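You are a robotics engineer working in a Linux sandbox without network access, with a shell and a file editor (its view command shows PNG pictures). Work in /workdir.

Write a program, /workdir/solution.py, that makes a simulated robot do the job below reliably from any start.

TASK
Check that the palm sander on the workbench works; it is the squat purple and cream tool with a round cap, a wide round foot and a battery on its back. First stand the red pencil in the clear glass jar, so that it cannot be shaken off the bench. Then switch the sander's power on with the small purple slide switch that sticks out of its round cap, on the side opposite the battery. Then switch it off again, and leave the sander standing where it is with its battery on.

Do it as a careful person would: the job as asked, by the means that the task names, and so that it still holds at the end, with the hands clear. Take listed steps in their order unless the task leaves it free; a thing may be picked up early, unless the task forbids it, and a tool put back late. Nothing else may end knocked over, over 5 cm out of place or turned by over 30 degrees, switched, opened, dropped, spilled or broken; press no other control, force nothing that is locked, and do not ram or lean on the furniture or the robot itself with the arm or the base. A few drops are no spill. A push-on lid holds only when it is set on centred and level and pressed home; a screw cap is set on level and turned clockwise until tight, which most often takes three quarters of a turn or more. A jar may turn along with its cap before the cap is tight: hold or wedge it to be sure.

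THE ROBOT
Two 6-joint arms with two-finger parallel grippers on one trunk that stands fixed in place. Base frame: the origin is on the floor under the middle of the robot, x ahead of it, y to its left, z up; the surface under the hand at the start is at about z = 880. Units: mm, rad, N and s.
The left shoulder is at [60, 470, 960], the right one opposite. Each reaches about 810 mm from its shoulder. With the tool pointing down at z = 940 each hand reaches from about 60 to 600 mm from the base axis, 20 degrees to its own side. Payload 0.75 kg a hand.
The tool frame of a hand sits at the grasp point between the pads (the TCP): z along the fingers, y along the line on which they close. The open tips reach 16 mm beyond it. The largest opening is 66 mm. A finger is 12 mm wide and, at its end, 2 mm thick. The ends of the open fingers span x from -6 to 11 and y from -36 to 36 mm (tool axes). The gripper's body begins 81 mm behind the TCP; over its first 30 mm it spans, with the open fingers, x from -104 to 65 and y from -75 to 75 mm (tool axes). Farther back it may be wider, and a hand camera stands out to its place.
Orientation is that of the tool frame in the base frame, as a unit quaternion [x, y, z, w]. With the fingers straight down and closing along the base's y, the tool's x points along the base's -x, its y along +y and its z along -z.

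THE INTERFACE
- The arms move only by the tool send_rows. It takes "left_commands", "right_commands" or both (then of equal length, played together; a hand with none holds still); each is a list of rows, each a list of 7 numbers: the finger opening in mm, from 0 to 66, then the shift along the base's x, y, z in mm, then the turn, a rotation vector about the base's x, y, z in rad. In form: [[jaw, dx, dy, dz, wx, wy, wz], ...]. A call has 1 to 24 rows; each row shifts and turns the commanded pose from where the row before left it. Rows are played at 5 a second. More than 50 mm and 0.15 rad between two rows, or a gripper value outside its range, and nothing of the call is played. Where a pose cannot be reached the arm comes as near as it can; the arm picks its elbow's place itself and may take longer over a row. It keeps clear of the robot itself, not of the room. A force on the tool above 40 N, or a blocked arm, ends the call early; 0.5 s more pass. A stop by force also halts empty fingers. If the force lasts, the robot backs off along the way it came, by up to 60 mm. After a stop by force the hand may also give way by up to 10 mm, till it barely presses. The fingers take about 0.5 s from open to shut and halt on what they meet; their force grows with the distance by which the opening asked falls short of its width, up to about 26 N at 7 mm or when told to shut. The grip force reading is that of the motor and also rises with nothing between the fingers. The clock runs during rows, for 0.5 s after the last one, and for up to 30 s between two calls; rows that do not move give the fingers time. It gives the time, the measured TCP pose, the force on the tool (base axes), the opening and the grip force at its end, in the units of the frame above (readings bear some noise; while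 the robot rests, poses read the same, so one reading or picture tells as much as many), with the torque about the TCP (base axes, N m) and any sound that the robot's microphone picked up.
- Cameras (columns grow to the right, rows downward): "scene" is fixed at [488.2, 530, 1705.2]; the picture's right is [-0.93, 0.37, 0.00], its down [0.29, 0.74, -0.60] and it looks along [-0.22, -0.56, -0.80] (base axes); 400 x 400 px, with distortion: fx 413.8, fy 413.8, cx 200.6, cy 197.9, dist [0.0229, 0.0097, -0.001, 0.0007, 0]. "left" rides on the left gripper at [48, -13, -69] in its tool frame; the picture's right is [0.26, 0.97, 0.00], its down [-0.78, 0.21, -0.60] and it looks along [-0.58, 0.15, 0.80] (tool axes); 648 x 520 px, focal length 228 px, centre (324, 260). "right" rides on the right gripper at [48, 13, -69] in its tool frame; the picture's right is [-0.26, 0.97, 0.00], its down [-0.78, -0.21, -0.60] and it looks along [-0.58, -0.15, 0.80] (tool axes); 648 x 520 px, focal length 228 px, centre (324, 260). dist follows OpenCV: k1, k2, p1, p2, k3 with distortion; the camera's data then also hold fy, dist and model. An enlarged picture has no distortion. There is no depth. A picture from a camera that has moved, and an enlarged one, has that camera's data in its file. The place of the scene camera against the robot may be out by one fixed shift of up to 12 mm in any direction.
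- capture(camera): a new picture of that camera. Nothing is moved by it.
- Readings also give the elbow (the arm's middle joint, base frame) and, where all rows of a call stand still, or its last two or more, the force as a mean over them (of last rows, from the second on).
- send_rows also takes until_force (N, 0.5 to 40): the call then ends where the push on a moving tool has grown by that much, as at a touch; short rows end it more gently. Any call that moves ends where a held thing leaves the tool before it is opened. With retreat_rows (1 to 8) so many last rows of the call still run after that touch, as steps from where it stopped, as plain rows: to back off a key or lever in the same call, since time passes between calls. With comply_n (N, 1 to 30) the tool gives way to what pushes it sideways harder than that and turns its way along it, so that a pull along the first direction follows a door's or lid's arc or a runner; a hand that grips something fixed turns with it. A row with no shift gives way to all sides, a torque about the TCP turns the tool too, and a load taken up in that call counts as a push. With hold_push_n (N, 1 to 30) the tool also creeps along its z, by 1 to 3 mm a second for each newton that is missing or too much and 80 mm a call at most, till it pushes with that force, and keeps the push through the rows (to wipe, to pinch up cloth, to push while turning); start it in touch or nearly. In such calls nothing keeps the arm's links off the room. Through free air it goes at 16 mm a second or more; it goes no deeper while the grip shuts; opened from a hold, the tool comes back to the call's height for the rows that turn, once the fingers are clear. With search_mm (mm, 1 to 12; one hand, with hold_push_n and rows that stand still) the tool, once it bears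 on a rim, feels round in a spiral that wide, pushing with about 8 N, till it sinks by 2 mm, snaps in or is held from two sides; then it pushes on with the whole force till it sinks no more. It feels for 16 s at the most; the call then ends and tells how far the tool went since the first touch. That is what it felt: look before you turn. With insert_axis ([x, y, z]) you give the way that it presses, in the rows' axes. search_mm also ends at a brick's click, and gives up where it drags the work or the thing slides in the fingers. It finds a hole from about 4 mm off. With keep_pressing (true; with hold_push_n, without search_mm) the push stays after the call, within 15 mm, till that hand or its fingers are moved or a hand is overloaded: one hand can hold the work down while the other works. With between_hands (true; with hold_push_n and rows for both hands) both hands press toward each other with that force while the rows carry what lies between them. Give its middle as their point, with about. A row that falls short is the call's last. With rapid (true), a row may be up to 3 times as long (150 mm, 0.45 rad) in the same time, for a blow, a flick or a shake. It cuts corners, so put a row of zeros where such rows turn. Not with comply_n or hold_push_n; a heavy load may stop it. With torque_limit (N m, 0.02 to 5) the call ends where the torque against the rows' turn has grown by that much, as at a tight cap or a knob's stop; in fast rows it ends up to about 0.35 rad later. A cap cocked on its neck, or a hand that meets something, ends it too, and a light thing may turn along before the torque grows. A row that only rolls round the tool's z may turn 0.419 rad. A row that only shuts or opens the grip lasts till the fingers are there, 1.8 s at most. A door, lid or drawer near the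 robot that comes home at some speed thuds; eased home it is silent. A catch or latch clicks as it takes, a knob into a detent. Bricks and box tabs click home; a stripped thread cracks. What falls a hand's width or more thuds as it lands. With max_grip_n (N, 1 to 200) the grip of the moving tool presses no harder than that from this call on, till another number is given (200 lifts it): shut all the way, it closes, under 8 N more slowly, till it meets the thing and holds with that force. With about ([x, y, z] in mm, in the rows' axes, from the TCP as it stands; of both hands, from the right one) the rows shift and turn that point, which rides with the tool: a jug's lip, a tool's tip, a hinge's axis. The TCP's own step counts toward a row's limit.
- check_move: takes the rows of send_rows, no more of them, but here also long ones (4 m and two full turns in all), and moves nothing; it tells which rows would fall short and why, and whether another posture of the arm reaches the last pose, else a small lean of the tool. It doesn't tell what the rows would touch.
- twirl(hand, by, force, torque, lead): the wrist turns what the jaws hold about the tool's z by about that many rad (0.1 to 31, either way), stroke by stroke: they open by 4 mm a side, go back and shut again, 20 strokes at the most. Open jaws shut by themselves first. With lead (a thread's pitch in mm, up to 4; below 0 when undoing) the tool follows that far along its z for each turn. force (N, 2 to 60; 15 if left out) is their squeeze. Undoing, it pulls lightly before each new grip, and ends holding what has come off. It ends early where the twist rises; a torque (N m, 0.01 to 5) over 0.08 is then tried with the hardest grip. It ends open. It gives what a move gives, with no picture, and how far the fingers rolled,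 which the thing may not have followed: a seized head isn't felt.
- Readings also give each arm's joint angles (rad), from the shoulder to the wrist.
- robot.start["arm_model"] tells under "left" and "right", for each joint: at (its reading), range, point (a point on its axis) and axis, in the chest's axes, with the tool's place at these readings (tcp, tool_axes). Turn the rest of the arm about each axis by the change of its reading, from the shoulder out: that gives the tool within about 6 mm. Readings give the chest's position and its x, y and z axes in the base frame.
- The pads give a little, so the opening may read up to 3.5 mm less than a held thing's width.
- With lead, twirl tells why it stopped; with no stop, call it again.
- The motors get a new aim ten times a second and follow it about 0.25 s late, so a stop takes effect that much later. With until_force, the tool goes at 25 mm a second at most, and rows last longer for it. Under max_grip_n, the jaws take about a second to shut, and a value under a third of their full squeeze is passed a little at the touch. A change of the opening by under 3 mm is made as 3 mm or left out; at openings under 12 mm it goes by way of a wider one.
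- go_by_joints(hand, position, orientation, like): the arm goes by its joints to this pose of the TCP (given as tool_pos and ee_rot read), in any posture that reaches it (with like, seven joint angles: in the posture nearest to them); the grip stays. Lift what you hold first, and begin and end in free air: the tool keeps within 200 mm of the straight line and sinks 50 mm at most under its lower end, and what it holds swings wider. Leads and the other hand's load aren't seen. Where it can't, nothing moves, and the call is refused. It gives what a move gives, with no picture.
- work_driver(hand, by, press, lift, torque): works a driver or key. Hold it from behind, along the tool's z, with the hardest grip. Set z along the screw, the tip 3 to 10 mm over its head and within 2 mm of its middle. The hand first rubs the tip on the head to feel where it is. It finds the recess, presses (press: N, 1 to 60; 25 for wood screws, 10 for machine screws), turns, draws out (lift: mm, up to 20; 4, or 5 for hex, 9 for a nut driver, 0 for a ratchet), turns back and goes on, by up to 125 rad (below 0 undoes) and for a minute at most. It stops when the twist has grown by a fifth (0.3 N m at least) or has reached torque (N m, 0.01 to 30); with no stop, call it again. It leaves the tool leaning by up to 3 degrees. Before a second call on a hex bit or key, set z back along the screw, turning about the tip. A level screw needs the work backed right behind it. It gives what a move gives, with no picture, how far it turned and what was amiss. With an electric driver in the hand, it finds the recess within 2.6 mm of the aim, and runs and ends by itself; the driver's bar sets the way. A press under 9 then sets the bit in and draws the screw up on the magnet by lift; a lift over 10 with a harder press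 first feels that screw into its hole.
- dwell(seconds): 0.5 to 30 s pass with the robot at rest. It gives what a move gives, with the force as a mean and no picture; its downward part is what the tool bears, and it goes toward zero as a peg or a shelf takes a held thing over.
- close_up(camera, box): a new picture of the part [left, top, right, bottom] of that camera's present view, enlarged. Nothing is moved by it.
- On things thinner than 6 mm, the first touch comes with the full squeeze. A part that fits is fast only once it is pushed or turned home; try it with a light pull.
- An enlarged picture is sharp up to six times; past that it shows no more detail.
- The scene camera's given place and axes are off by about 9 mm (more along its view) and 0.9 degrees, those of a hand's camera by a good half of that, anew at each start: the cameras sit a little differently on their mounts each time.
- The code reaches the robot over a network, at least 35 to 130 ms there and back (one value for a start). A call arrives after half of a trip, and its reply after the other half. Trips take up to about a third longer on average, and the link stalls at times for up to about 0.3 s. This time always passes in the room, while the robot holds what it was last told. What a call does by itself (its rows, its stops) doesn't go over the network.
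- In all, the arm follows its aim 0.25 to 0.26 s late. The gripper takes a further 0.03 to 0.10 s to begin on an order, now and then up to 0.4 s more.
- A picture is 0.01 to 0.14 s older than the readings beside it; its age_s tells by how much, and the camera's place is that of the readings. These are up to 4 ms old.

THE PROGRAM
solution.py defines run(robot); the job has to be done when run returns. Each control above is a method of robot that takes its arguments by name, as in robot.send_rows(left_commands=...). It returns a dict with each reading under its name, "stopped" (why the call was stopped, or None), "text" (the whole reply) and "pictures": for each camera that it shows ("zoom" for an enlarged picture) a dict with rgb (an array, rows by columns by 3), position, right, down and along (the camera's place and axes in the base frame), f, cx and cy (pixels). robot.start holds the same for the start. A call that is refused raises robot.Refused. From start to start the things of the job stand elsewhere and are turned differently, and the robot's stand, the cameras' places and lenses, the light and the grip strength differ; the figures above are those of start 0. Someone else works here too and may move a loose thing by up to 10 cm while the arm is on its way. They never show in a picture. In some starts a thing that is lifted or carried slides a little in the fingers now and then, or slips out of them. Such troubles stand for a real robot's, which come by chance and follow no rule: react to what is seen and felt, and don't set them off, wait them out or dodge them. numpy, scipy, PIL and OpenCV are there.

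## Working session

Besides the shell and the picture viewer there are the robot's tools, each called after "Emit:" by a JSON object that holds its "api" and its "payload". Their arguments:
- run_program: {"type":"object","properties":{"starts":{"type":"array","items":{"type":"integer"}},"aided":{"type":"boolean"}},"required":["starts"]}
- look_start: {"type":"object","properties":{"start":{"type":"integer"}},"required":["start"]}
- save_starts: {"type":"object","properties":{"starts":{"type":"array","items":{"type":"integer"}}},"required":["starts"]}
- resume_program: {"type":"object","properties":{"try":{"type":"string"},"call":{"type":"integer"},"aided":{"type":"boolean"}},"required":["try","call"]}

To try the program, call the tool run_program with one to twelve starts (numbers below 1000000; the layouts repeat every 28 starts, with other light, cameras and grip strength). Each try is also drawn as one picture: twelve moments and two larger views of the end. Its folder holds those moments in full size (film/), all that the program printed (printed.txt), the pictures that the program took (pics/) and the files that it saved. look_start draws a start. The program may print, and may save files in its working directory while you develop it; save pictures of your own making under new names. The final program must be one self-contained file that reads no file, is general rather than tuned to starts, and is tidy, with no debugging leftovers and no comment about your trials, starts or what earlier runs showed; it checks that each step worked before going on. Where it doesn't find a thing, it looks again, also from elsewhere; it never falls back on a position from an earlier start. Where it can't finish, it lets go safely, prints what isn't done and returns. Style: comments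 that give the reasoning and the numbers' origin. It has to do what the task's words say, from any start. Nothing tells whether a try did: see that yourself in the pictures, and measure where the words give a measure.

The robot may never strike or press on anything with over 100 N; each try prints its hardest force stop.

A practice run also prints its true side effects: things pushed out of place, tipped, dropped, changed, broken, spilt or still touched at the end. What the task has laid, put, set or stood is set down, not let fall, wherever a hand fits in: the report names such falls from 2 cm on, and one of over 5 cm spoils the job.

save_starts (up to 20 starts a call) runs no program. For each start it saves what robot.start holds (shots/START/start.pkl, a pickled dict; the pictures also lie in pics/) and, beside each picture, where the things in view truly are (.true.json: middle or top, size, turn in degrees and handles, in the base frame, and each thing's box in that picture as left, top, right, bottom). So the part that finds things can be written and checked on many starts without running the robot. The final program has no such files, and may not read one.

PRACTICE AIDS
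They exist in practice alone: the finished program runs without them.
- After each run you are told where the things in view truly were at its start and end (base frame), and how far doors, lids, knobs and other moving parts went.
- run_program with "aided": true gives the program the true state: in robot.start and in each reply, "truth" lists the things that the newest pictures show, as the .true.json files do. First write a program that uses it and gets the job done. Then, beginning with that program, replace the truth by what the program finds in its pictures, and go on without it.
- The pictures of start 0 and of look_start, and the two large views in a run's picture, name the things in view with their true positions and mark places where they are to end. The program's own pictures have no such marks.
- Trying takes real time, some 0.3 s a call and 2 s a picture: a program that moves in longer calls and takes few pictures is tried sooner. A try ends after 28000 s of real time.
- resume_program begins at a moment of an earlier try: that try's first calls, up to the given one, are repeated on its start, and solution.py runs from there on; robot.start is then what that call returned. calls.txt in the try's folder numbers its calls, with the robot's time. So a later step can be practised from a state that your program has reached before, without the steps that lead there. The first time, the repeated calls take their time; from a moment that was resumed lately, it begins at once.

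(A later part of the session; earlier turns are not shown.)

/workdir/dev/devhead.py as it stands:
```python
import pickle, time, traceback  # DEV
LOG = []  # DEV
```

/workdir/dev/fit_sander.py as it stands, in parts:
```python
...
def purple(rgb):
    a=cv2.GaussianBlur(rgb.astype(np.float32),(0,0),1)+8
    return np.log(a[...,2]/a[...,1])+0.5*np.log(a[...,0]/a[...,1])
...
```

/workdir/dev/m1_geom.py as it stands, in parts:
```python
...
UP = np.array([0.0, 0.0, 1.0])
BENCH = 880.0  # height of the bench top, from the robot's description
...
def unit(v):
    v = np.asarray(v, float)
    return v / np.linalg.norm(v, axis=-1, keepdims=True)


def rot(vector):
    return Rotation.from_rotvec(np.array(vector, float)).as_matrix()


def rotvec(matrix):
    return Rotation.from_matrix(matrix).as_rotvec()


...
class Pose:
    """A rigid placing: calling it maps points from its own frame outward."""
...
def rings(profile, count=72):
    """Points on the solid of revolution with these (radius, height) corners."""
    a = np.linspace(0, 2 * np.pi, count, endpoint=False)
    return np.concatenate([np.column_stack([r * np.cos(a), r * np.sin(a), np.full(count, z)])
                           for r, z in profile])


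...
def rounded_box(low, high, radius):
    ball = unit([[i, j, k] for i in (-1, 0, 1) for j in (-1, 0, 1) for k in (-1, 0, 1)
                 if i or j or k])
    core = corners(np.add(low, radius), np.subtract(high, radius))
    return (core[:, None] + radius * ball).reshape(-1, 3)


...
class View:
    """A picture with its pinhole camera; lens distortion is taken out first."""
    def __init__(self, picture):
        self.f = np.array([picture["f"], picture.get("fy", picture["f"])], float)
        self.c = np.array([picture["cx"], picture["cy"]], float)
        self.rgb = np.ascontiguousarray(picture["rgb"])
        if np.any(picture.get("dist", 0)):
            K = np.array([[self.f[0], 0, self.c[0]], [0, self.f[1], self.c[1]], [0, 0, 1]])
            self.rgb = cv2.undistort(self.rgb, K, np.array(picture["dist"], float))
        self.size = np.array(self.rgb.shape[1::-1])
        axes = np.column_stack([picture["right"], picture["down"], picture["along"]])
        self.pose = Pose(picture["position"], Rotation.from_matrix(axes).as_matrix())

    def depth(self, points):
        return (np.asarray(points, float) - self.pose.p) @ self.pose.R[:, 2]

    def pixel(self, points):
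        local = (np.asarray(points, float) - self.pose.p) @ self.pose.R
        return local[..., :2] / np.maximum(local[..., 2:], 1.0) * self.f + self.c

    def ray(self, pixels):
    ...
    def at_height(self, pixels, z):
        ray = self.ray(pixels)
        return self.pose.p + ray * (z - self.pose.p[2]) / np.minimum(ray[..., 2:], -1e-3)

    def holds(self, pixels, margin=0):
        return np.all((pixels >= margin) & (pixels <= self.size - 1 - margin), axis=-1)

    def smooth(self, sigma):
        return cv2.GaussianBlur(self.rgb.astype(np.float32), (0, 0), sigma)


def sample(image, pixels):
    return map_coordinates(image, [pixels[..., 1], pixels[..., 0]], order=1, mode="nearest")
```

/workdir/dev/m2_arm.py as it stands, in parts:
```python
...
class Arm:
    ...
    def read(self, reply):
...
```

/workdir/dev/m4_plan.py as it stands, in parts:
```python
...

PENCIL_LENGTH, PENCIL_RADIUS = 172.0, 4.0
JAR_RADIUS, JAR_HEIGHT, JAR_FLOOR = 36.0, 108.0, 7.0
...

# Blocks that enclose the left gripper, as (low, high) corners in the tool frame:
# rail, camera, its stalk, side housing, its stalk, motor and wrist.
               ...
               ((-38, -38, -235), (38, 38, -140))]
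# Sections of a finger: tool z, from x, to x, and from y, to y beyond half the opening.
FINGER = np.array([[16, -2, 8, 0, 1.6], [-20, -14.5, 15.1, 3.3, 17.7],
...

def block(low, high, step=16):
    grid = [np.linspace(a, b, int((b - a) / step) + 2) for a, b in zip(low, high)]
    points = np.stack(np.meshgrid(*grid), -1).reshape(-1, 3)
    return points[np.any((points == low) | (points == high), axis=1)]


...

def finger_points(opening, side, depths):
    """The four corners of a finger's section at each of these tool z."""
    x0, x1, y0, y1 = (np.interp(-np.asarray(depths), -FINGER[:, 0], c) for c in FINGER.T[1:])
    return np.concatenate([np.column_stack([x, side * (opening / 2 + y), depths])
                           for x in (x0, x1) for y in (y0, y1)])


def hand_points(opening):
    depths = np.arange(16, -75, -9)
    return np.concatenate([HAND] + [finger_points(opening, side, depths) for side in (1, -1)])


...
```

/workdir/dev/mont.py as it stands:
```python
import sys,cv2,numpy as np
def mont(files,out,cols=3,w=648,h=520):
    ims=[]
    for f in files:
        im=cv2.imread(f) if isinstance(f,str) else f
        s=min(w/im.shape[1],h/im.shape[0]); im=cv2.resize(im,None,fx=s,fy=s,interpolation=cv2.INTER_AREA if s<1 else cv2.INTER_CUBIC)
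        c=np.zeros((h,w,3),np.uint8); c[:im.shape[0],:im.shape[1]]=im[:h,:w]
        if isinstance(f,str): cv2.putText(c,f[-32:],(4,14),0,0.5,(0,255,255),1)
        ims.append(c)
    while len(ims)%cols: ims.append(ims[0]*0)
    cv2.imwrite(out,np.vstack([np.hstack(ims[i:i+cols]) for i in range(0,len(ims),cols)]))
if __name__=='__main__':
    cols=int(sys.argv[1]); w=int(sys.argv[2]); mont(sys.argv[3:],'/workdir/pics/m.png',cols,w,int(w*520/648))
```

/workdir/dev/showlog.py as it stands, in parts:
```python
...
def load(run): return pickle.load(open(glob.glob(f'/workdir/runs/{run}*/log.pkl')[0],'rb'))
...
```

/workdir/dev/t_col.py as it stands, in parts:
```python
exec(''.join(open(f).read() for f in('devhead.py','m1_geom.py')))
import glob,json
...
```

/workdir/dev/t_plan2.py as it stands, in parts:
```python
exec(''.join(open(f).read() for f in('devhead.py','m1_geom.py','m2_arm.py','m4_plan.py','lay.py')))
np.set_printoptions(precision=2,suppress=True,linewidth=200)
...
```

View /workdir/pics/m.png

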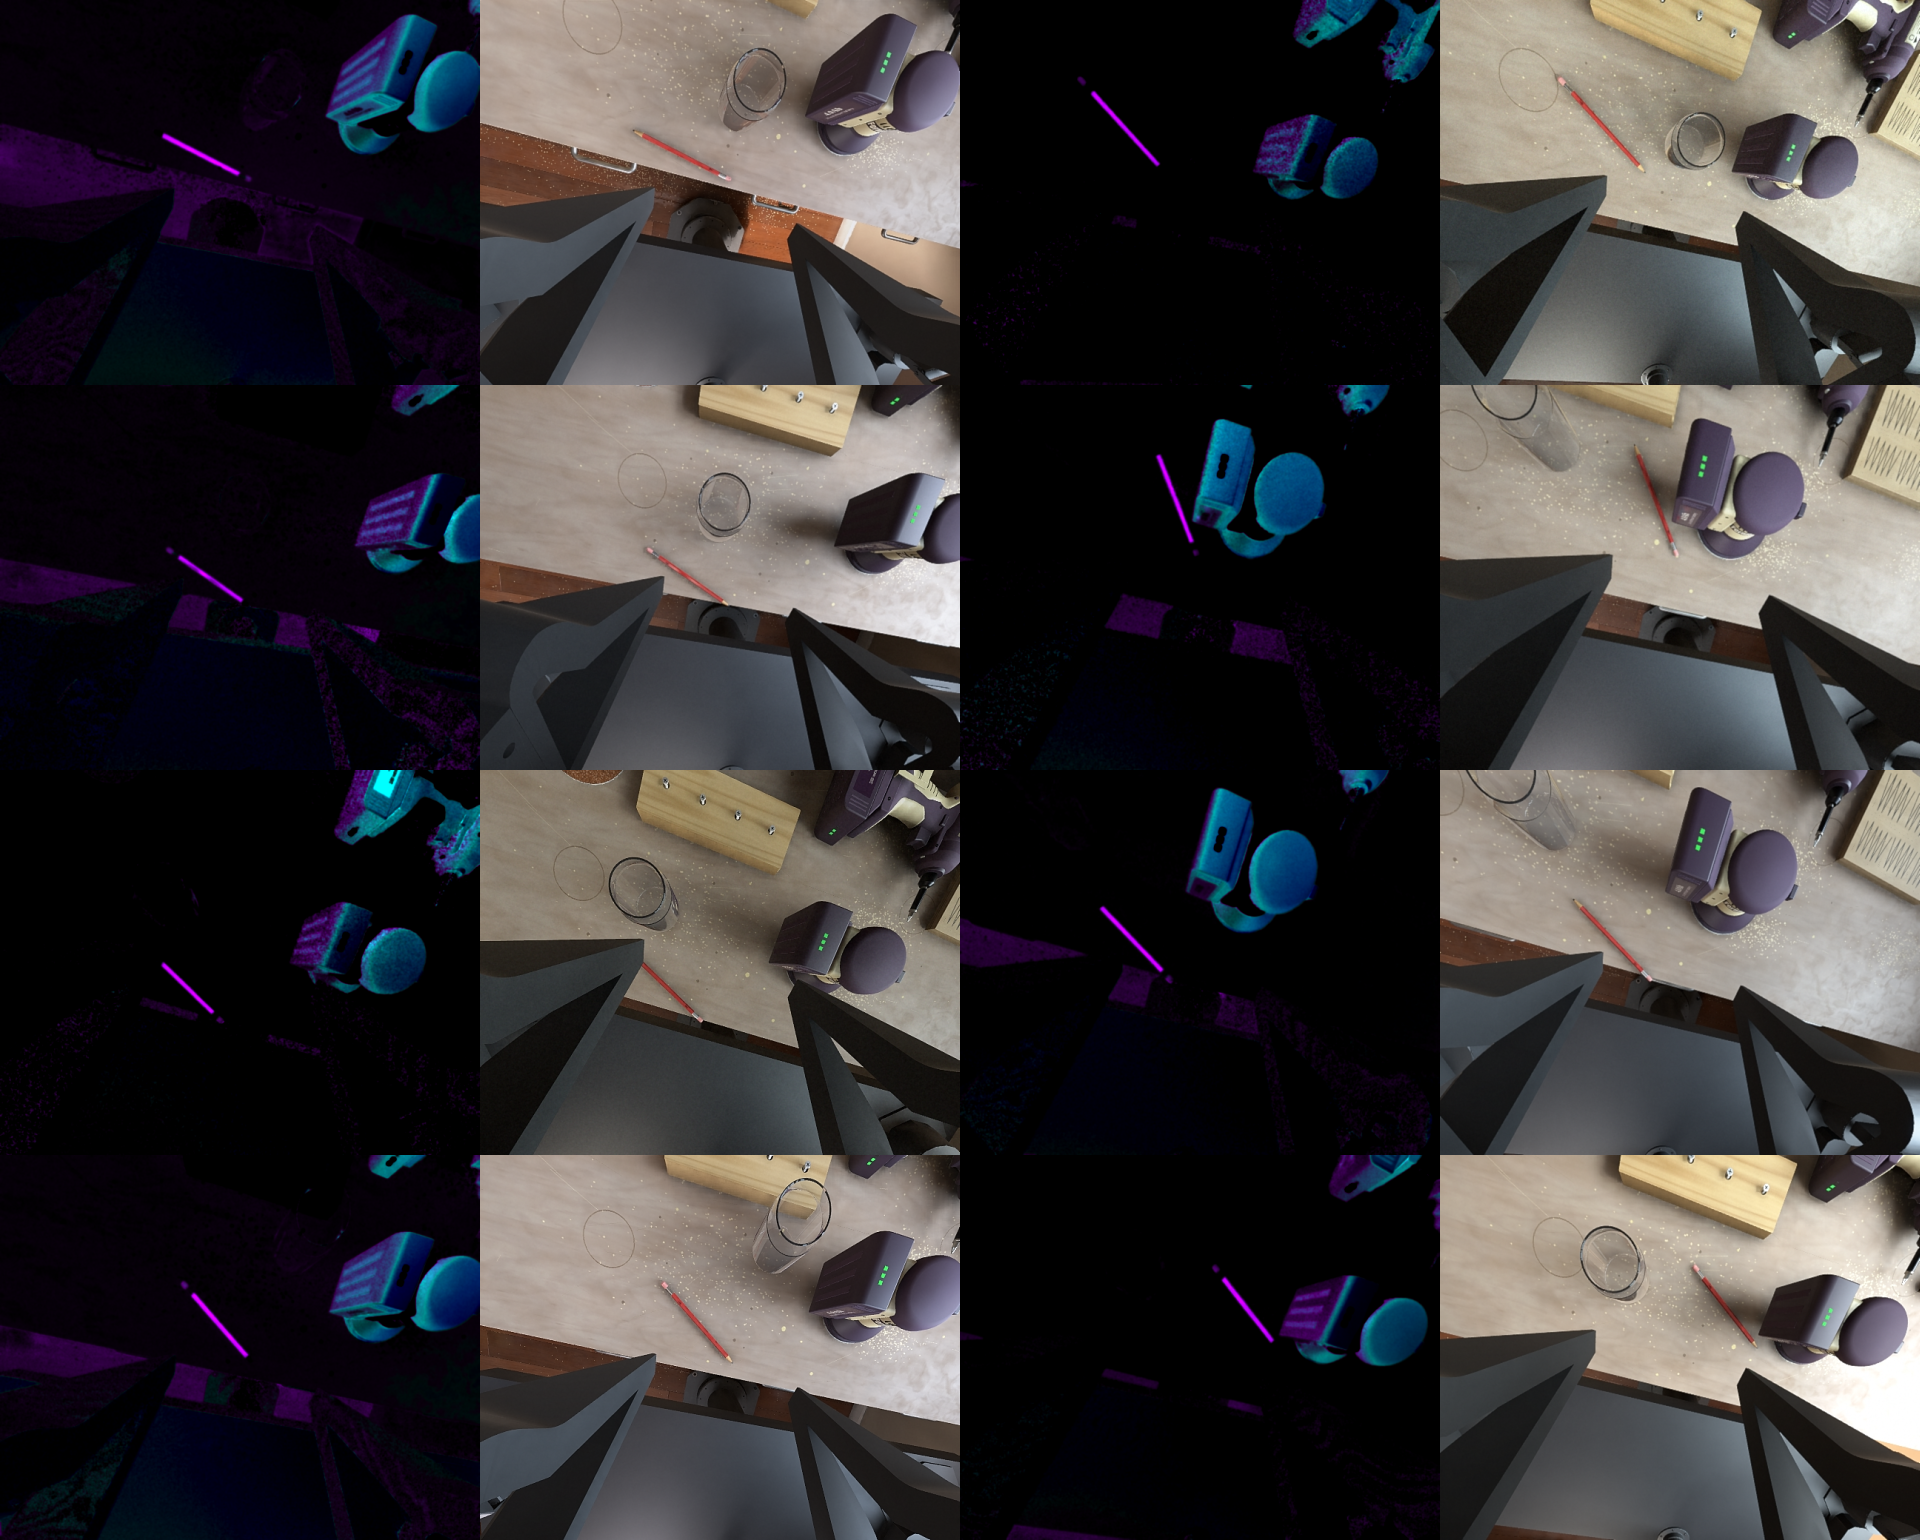

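```bash
cd /workdir/dev; python3 - <<'E'
s=open('m1_geom.py').read()
a=s.index('    def smooth(self, sigma):'); b=s.index('def sample(')
s=s[:a]+'''    def from_above(self, image, z, centre, reach):
        """The image redrawn on the level plane at height z, one pixel a mm, rows along
        x; also which of its pixels the camera sees, and the place of its first one."""
        origin = np.r_[np.round(centre[:2]) - reach, z]
        steps = np.arange(2 * reach + 1)
        pixels = self.pixel(origin + np.stack(np.meshgrid(steps, steps, 0, indexing="ij"), -1))
        pixels = pixels[:, :, 0].astype(np.float32)
        flat = cv2.remap(image, pixels, None, cv2.INTER_LINEAR, borderMode=cv2.BORDER_REPLICATE)
        return flat, self.holds(pixels), origin

    def filled(self, points):
        """Mask of the convex hull of these points."""
        mask = np.zeros(self.rgb.shape[:2], np.uint8)
        hull = cv2.convexHull(np.clip(self.pixel(points), -3000, 3000).astype(np.float32))
        return cv2.fillConvexPoly(mask, np.round(hull * 16).astype(np.int32), 1, shift=4) > 0


'''+s[b:]
s=s.replace('''        self.pose = Pose(picture["position"], Rotation.from_matrix(axes).as_matrix())
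''','''        self.pose = Pose(picture["position"], Rotation.from_matrix(axes).as_matrix())
        # Logarithms make colour a difference between channels, whatever the light;
        # adding 6 keeps the grain of near-black pixels from counting as colour.
        smooth = cv2.GaussianBlur(self.rgb.astype(np.float32), (0, 0), 0.8)
        r, g, b = np.moveaxis(np.log(smooth + 6), -1, 0)
        self.shade = g
        self.red = np.minimum(r - g, r - b) - np.maximum(g - b, 0)  # pencil 1, floor 0.3
        self.purple = (r + b) / 2 - g - np.abs(r - b) / 4           # sander 0.2, wood 0
''')
open('m1_geom.py','w').write(s)
E
cat > t_col2.py <<'E'
exec(''.join(open(f).read() for f in('devhead.py','m1_geom.py')))
import glob,json
np.set_printoptions(precision=2,suppress=True,linewidth=200)
for s in range(28):
    d=pickle.load(open(f'../shots/{s}/start.pkl','rb')); out=[]
    for c in('left','right','scene'):
        v=View(d['pictures'][c]); L=np.log(v.rgb.reshape(-1,3)+6.); 
        br=(v.rgb[...,1]>110)&(v.rgb.max(-1)<245); m=np.median(L[br.ravel()],0)
        pu=v.purple>np.median(v.purple[br])+0.12; pu&=v.red<0.4
        out.append('%s r-g %.2f b-g %.2f pur %.2f red %.2f |'%(c[0],m[0]-m[1],m[2]-m[1],np.median(v.purple[br]),np.median(v.red[br])))
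    print(s,*out)
E
python3 t_col2.py
```

```text
0 l r-g 0.06 b-g -0.09 pur -0.04 red -0.02 | r r-g 0.06 b-g -0.08 pur -0.05 red -0.02 | s r-g 0.05 b-g -0.06 pur -0.01 red 0.01 |
1 l r-g 0.08 b-g -0.14 pur -0.08 red -0.06 | r r-g 0.11 b-g -0.14 pur -0.08 red -0.04 | s r-g 0.09 b-g -0.13 pur -0.06 red -0.05 |
2 l r-g 0.09 b-g -0.10 pur -0.05 red -0.02 | r r-g 0.06 b-g -0.06 pur -0.05 red -0.02 | s r-g 0.06 b-g -0.13 pur -0.05 red -0.04 |
3 l r-g 0.07 b-g -0.05 pur -0.01 red 0.03 | r r-g 0.07 b-g -0.05 pur -0.02 red 0.02 | s r-g 0.05 b-g -0.01 pur 0.01 red 0.01 |
4 l r-g 0.08 b-g -0.08 pur -0.04 red 0.00 | r r-g 0.10 b-g -0.10 pur -0.05 red -0.01 | s r-g 0.11 b-g -0.12 pur -0.04 red 0.02 |
5 l r-g 0.09 b-g -0.16 pur -0.07 red -0.05 | r r-g 0.11 b-g -0.17 pur -0.09 red -0.06 | s r-g 0.10 b-g -0.13 pur -0.06 red -0.02 |
6 l r-g 0.09 b-g -0.16 pur -0.08 red -0.05 | r r-g 0.08 b-g -0.14 pur -0.08 red -0.06 | s r-g 0.02 b-g -0.07 pur -0.04 red -0.03 |
7 l r-g 0.07 b-g -0.11 pur -0.06 red -0.03 | r r-g 0.07 b-g -0.12 pur -0.07 red -0.05 | s r-g 0.10 b-g -0.13 pur -0.06 red -0.02 |
8 l r-g 0.13 b-g -0.11 pur -0.04 red 0.03 | r r-g 0.10 b-g -0.12 pur -0.07 red -0.02 | s r-g 0.00 b-g 0.02 pur -0.03 red -0.06 |
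9 l r-g 0.07 b-g -0.10 pur -0.06 red -0.03 | r r-g 0.07 b-g -0.09 pur -0.05 red -0.01 | s r-g 0.08 b-g -0.13 pur -0.05 red -0.02 |
10 l r-g 0.14 b-g -0.18 pur -0.08 red -0.01 | r r-g 0.10 b-g -0.13 pur -0.06 red -0.02 | s r-g 0.06 b-g -0.09 pur -0.04 red -0.03 |
11 l r-g 0.10 b-g -0.11 pur -0.05 red -0.01 | r r-g 0.11 b-g -0.12 pur -0.06 red -0.04 | s r-g 0.09 b-g -0.08 pur -0.03 red 0.01 |
12 l r-g 0.10 b-g -0.13 pur -0.07 red -0.04 | r r-g 0.08 b-g -0.08 pur -0.07 red -0.03 | s r-g 0.09 b-g -0.13 pur -0.06 red -0.03 |
13 l r-g 0.08 b-g -0.05 pur -0.02 red 0.02 | r r-g -0.22 b-g 0.18 pur -0.12 red -0.31 | s r-g 0.04 b-g -0.03 pur -0.03 red -0.01 |
14 l r-g 0.18 b-g -0.17 pur -0.07 red 0.02 | r r-g 0.13 b-g -0.14 pur -0.07 red -0.00 | s r-g 0.14 b-g -0.13 pur -0.06 red 0.01 |
15 l r-g 0.10 b-g -0.11 pur -0.05 red -0.01 | r r-g 0.16 b-g -0.15 pur -0.07 red 0.00 | s r-g 0.11 b-g -0.14 pur -0.06 red -0.02 |
16 l r-g 0.07 b-g -0.09 pur -0.04 red -0.02 | r r-g 0.06 b-g -0.11 pur -0.07 red -0.05 | s r-g 0.12 b-g -0.11 pur -0.06 red -0.02 |
17 l r-g 0.05 b-g -0.08 pur -0.03 red 0.00 | r r-g -0.01 b-g -0.02 pur -0.03 red -0.04 | s r-g 0.09 b-g -0.09 pur -0.03 red 0.02 |
18 l r-g 0.10 b-g -0.12 pur -0.06 red -0.01 | r r-g 0.06 b-g -0.10 pur -0.06 red -0.04 | s r-g 0.07 b-g -0.10 pur -0.05 red -0.02 |
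19 l r-g 0.06 b-g -0.13 pur -0.07 red -0.05 | r r-g 0.09 b-g -0.13 pur -0.06 red -0.03 | s r-g -0.01 b-g -0.05 pur -0.05 red -0.05 |
20 l r-g 0.08 b-g -0.09 pur -0.04 red -0.00 | r r-g 0.12 b-g -0.11 pur -0.03 red 0.04 | s r-g 0.11 b-g -0.09 pur -0.04 red 0.02 |
21 l r-g 0.10 b-g -0.10 pur -0.04 red 0.01 | r r-g 0.12 b-g -0.13 pur -0.06 red 0.00 | s r-g 0.08 b-g -0.07 pur -0.03 red 0.01 |
22 l r-g 0.10 b-g -0.09 pur -0.04 red -0.00 | r r-g 0.11 b-g -0.10 pur -0.04 red 0.01 | s r-g 0.10 b-g -0.11 pur -0.05 red -0.01 |
23 l r-g 0.14 b-g -0.17 pur -0.09 red -0.04 | r r-g 0.11 b-g -0.14 pur -0.07 red -0.02 | s r-g 0.09 b-g -0.13 pur -0.06 red -0.02 |
24 l r-g 0.08 b-g -0.11 pur -0.05 red -0.02 | r r-g 0.04 b-g -0.10 pur -0.06 red -0.05 | s r-g 0.08 b-g -0.11 pur -0.06 red -0.03 |
25 l r-g 0.09 b-g -0.09 pur -0.05 red -0.00 | r r-g 0.06 b-g -0.07 pur -0.04 red -0.01 | s r-g 0.06 b-g -0.10 pur -0.06 red -0.04 |
26 l r-g 0.11 b-g -0.14 pur -0.06 red -0.01 | r r-g 0.10 b-g -0.12 pur -0.06 red -0.01 | s r-g 0.11 b-g -0.12 pur -0.04 red 0.00 |
27 l r-g 0.10 b-g -0.11 pur -0.05 red -0.00 | r r-g 0.09 b-g -0.10 pur -0.05 red -0.01 | s r-g 0.07 b-g -0.11 pur -0.04 red -0.02 |
```

```bash
cd /workdir/dev; cat > m3_see.py <<'E'


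# ---------------------------------------------------------------- the things' shapes
# All sizes are in mm. They were measured once, by fitting outlines to close pictures.

PENCIL_LENGTH, PENCIL_RADIUS = 172.0, 4.0
PAINT_LENGTH = 134.0  # the red part; point and eraser take about the same from each end
JAR_RADIUS, JAR_HEIGHT, JAR_FLOOR, RIM_RADIUS = 36.0, 108.0, 7.0, 33.0
TIP = np.array([3.0, 0.0, 16.0])  # between the ends of the fingers, in the tool frame
# Sections of a finger: tool z, from x, to x, and from y, to y beyond half the opening.
FINGER = np.array([[16, -2, 8, 0, 1.6], [-20, -14.5, 15.1, 3.3, 17.7],
                   [-48, -25, 26, 6, 25], [-74, -18, 20, 8, 27]])

# The sander's frame: origin under the middle of the foot, x toward the switch, z up.
CAP = rings([(35.8, 105.9), (41.8, 115), (42.3, 122), (40.4, 130), (36.6, 134.6),
             (20, 139.7), (0, 142)])
BATTERY = rounded_box((-101, -36, 36), (-49, 36, 148), 5)
SWITCH_TRAVEL = 9.0  # along +y for on


def sander_parts(on=False):
    """Convex parts, each with whether it is purple (else cream)."""
    switch = rounded_box((39, -12.3, 114.3), (49.1, 3.6, 127.9), 2)
    port = rings([(12, 38), (13, 66)], 24)[:, [0, 2, 1]] + [0, 0, 36]
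    return [(rings([(61.5, 1.6), (61.5, 9), (59.2, 14.1), (35.6, 45.8), (36.1, 47.3)]), True),
            (port, True),
            (rings([(36.1, 47.3), (34.1, 63.5)]), False),
            (rings([(34.1, 63.5), (35.5, 105.9)]), False),
            (rounded_box((-52, -28, 44), (-28, 28, 124), 5), False),  # battery's seat
            (CAP, True), (BATTERY, True),
            (switch + [0, SWITCH_TRAVEL * on, 0], True)]


def finger_points(opening, side, depths):
    """The four corners of a finger's section at each of these tool z."""
    x0, x1, y0, y1 = (np.interp(-np.asarray(depths), -FINGER[:, 0], c) for c in FINGER.T[1:])
    return np.concatenate([np.column_stack([x, side * (opening / 2 + y), depths])
                           for x in (x0, x1) for y in (y0, y1)])


# ---------------------------------------------------------------- fitting outlines


def paint(view, pose, parts):
    """Which part shows in each pixel (0 for none, else its place in the list that is
    returned too, counted from 1). Parts are drawn from the farthest to the nearest."""
    far = [-np.linalg.norm(pose(points.mean(0)) - view.pose.p) for points, _ in parts]
    parts = [parts[i] for i in np.argsort(far)]
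    labels = np.zeros(view.shade.shape, np.uint8)
    for label, (points, _) in enumerate(parts, 1):
        labels[view.filled(pose(points))] = label
    return labels, parts


def outline(view, pose, parts):
    """Model points on the visible borders of the marked parts, with the picture
    direction that leads out of the marked colour there."""
    labels, parts = paint(view, pose, parts)
    marks = np.array([False] + [marked for _, marked in parts])
    found, normals = [], []
    for label, (points, marked) in enumerate(parts, 1):
        pixels = view.pixel(pose(points))
        hull = cv2.convexHull(pixels.astype(np.float32), returnPoints=False)[:, 0]
        hull = np.r_[hull, hull[0]]
        run = np.r_[0, np.cumsum(np.linalg.norm(np.diff(pixels[hull], axis=0), axis=1))]
        stops = np.arange(0, run[-1], np.clip(run[-1] / 120, 2, 5))
        dense = np.column_stack([np.interp(stops, run, c) for c in points[hull].T])
        at = view.pixel(pose(dense))
        normal = unit(np.diff(pixels[hull], axis=0))[np.searchsorted(run, stops, "right") - 1]
        normal = normal[:, ::-1] * [1, -1]
        inner, outer = (sample(labels, at + d * normal, order=0) for d in (-3, 3))
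        keep = view.holds(at, 6) & (inner == label) & (outer < label) & (marks[outer] != marked)
        found.append(dense[keep])
        normals.append(normal[keep] * (1 if marked else -1))
    return np.concatenate(found), np.concatenate(normals)


def peak(values, index):
    """Sub-sample place of each row's peak, by a parabola through its neighbours."""
    rows = np.arange(len(values))
    index = np.clip(index, 1, values.shape[1] - 2)
    a, b, c = (values[rows, index + k] for k in (-1, 0, 1))
    return index + np.clip(0.5 * (a - c) / np.minimum(a - 2 * b + c, -1e-6), -1, 1)


def edges(view, mark, pixels, normals, reach):
    """How far along each normal the marked, darker colour ends (pixels; nan if not)."""
    steps = np.arange(-reach - 4, reach + 4.1, 0.5)
    line = pixels[:, None] + steps[:, None] * normals[:, None]
    light, marked = sample(np.exp(view.shade), line), sample(mark, line)
    rise, middle = light[:, 9:-7] - light[:, 7:-9], steps[8:-8]
    merit = (rise * marked[:, :-16] * (1 - marked[:, 16:]) * np.exp(-0.5 * (middle / reach) ** 2))
    offsets = middle[0] + 0.5 * peak(rise, merit.argmax(1))
    return np.where(merit.max(1) > 4, offsets, np.nan)  # 4 grey levels is above the grain


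def fit_outline(sights, start, doubt, reaches):
    """Move a pose until its parts' outlines lie on the edges of the pictures.

    sights: (view, mark, parts) for each picture. doubt: how far the start may be out
    in shift (mm) and turn (rad). Returns the pose and the share of outline confirmed."""
    def placed(x):
        return Pose(start.p + x[:3], rot(x[3:]) @ start.R)

    def misses(x):
        pose = placed(x)
        return np.concatenate([np.sum((view.pixel(pose(points)) - pixels) * normals, axis=1)
                               for view, points, pixels, normals in seen])

    x = np.zeros(6)
    for reach in reaches:
        seen, total = [], 0
        for view, mark, parts in sights:
            points, normals = outline(view, placed(x), parts)
            pixels = view.pixel(placed(x)(points))
            offsets = edges(view, mark, pixels, normals, reach)
            ok, total = np.isfinite(offsets), total + len(points)
            seen.append((view, points[ok], (pixels + offsets[:, None] * normals)[ok], normals[ok]))
        scale = max(reach / 5, 0.5)
        x = least_squares(lambda x: np.r_[misses(x), scale * x / doubt], x, loss="cauchy",
                          f_scale=scale, x_scale=[1, 1, 1, 0.01, 0.01, 0.01], max_nfev=15).x
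    return placed(x), np.sum(np.abs(misses(x)) < 1.5) / max(total, 100)


def ramp(values, low, high):
    return np.clip((values - low) / (high - low), 0, 1)


# ---------------------------------------------------------------- the sander


def fit_sander(view, start, reaches, on=False):
    """The sander's pose near `start`, or None if the picture does not bear it out."""
    doubt = np.array([20, 20, 10, 0.05, 0.05, 0.1])
    pose, share = fit_outline([(view, ramp(view.purple, 0.0, 0.06), sander_parts(on))],
                              start, doubt, reaches)
    DEBUG['share'] = share  # DEV
    return pose if share > 0.35 else None


def find_sander(view, centre):
    """Look all over the picture: try each purple patch as large as the cap for it,
    with the battery on every side in turn, and fit the likeliest."""
    purple = ramp(view.purple, 0.0, 0.06)
    flat, seen, origin = view.from_above(purple, BENCH + 122, centre, 330)
    flat = (flat * seen)[::3, ::3]
    radius = 3 * np.hypot(*np.mgrid[-18:19, -18:19])
    core, band = radius < 38, (radius > 46) & (radius < 54)
    caps = cv2.filter2D(flat, -1, core / core.sum() - 0.6 * band / band.sum())
    peaks = np.argwhere((caps == cv2.dilate(caps, np.ones((15, 15)))) & (caps > 0.4))
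    peaks = peaks[np.argsort(-caps[tuple(peaks.T)])][:6]
    parts = [(points, marked) for points, marked in sander_parts()]
    guesses = []
    for place in peaks:
        for angle in np.radians(np.arange(0, 360, 15)):
            pose = Pose(np.r_[origin[:2] + 3 * place, BENCH], rot(angle * UP))
            labels, order = paint(view, pose, parts)
            inside = np.array([False] + [marked for _, marked in order])[labels]
            around = (cv2.dilate(labels, np.ones((15, 15))) > 0) & ~inside
            if inside.any() and around.any():
                guesses.append((purple[inside].mean() - purple[around].mean(), pose))
    guesses.sort(key=lambda guess: -guess[0])
    DEBUG['guess'] = [(round(float(g[0]), 2), g[1].p[:2]) for g in guesses[:1] + [g for g in guesses if np.linalg.norm(g[1].p - guesses[0][1].p) > 50][:1]]  # DEV
    if not guesses or guesses[0][0] < 0.5:
        return None
    return fit_sander(view, guesses[0][1], (20, 14, 10, 6, 4, 3))


def lamp_lit(view, sander):
    """Whether the green power lamp on top of the cap is alight."""
    r, g, b = np.moveaxis(view.rgb.astype(int), -1, 0)
    glow = (g - np.maximum(r, b) > 40) & view.filled(sander(CAP * [0.9, 0.9, 1]))
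    return glow.sum() > 10


# ---------------------------------------------------------------- the jar


def find_jar(view, centre, reach):
    """The middle of the jar's underside, or None. Of clear glass only the rim shows
    well, as a thin dark ring; its size tells it from ring stains on the bench."""
    flat, seen, origin = view.from_above(view.shade, BENCH + JAR_HEIGHT, centre, reach + 45)
    flat = np.where(seen, flat, 0)
    angles = np.linspace(0, 2 * np.pi, 48, endpoint=False)
    radii = RIM_RADIUS + np.arange(-2, 3)
    score = np.zeros((len(radii), 2 * reach + 1, 2 * reach + 1), np.float32)

    def shifted(image, by):
        i, j = 45 + np.round(by[:2]).astype(int)
        return image[i:i + 2 * reach + 1, j:j + 2 * reach + 1]

    for way in map(heading, angles):
        i, j = np.round(4 * way[:2]).astype(int)
        sides = np.minimum(np.roll(flat, (i, j), (0, 1)), np.roll(flat, (-i, -j), (0, 1)))
        dark = cv2.dilate(ramp(sides - flat, 0.05, 0.35) * seen, np.ones((2, 2)))
        for k, radius in enumerate(radii):
            score[k] += shifted(dark, radius * way) / len(angles)
    k, i, j = np.unravel_index(score.argmax(), score.shape)
    rim = origin + [45 + i - 0.5, 45 + j - 0.5, 0]
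    other = score.max(0).copy(); other[max(i - 15, 0):i + 15, max(j - 15, 0):j + 15] = 0  # DEV
    DEBUG['jar'] = (round(float(score.max()), 2), radii[k], round(float(other.max()), 2))  # DEV
    if score.max() < 0.35:
        return None
    return rim - JAR_HEIGHT * UP


# ---------------------------------------------------------------- the pencil


def red_streaks(view):
    """Straight red streaks in the picture, longest first, each as its two end pixels
    and its width. Pieces in one line are joined, as glints and the jar's rim cut it."""
    red = view.red > 0.5
    count, labels, stats, _ = cv2.connectedComponentsWithStats(red.astype(np.uint8))
    large = np.flatnonzero(stats[1:, cv2.CC_STAT_AREA] >= 12) + 1
    pixels = np.argwhere(np.isin(labels, large))[:, ::-1].astype(float)
    owner = labels[tuple(pixels[:, ::-1].astype(int).T)]
    streaks = []
    for label in large[np.argsort(-stats[large, cv2.CC_STAT_AREA])][:8]:
        members = owner == label
        if not members.any():
            continue
        for _ in range(3):
            middle = pixels[members].mean(0)
            _, spread, (along, across) = np.linalg.svd(pixels[members] - middle, full_matrices=False)
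            width = spread[1] * np.sqrt(12 / members.sum()) + 1
            run = (pixels - middle) @ along
            close = (np.abs((pixels - middle) @ across) < width) & (
                np.abs(run - np.clip(run, run[members].min(), run[members].max())) < 6 * width)
            members = members | close
        owner[members] = 0
        if spread[0] > 4 * spread[1]:
            streaks.append((middle + np.outer([run[members].min(), run[members].max()], along), width))
    return streaks
E
cat > t_see.py <<'E'
exec(''.join(open(f).read() for f in('devhead.py','m1_geom.py','m3_see.py')))
import glob,sys
from mont import mont
np.set_printoptions(precision=1,suppress=True,linewidth=200)
ims=[]
def draw(v,pose,parts):
    im=v.rgb[...,::-1].copy()
    for u in v.pixel(pose(outline(v,pose,parts)[0])): cv2.circle(im,tuple(np.round(u).astype(int)),1,(0,255,0),-1)
    return im
for d in sorted(glob.glob('/workdir/runs/'+sys.argv[1])):
    for tag,side,pic,r,T in pickle.load(open(d+'/log.pkl','rb')):
        if tag in sys.argv[2].split(','):
            v=View(pic); t=time.time(); c=np.array([400,160,880.]); DEBUG.clear()
            S=find_sander(v,c); t1=time.time()-t; J=find_jar(v,c,280); t2=time.time()-t-t1
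            ts=np.array(T['palm sander']['centre'][:2]+[880])-[2,0,0]; tj=np.array(T['glass brush jar']['centre'][:2]+[880])
            print(d[-8:],tag,'S',S and (S.p-ts,np.degrees(rotvec(S.R@rot([0,0,np.pi/2])))),'J',None if J is None else J-tj,DEBUG,'%.1f %.1f'%(t1,t2))
            im=draw(v,S,sander_parts()) if S else v.rgb[...,::-1].copy()
            if J is not None:
                for u in v.pixel(rings([(RIM_RADIUS,108)],24)+J): cv2.circle(im,tuple(np.round(u).astype(int)),1,(255,0,0),-1)
            for e,w in red_streaks(v):
                for u in e: cv2.circle(im,tuple(np.round(u).astype(int)),3,(255,255,0),1)
                print('      streak',np.linalg.norm(np.diff(v.at_height(e,884),axis=0)).round(),v.at_height(e,884).mean(0)-T['pencil']['centre'],round(w,1))
            ims.append(im)
mont(ims[:12],'../pics/m.png',3)
E
python3 - <<'E'
s=open('m1_geom.py').read()
s=s.replace('''def sample(image, pixels):
    return map_coordinates(image, [pixels[..., 1], pixels[..., 0]], order=1, mode="nearest")''','''def sample(image, pixels, order=1):
    return map_coordinates(image, [pixels[..., 1], pixels[..., 0]], order=order, mode="nearest")''')
open('m1_geom.py','w').write(s)
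open('devhead.py','w').write('import pickle, time, traceback  # DEV\nLOG = []  # DEV\nDEBUG = {}  # DEV\n')
s=open('m4_plan.py').read()
a=s.index('PENCIL_LENGTH, PENCIL_RADIUS'); b=s.index('# Blocks that enclose'); s=s[:a]+s[b:]
a=s.index('# Sections of a finger'); b=s.index('\n\ndef block'); s=s[:a]+s[b:]
a=s.index('def finger_points'); b=s.index('def hand_points'); s=s[:a]+s[b:]
open('m4_plan.py','w').write(s)
E
python3 t_see.py '010*' survey
```

```text
Traceback (most recent call last):
  File "/workdir/dev/t_see.py", line 14, in <module>
    S=find_sander(v,c); t1=time.time()-t; J=find_jar(v,c,280); t2=time.time()-t-t1
  File "<string>", line 326, in find_sander
  File "<string>", line 295, in fit_sander
  File "<string>", line 274, in fit_outline
  File "<string>", line 229, in outline
IndexError: index 19 is out of bounds for axis 0 with size 19
```

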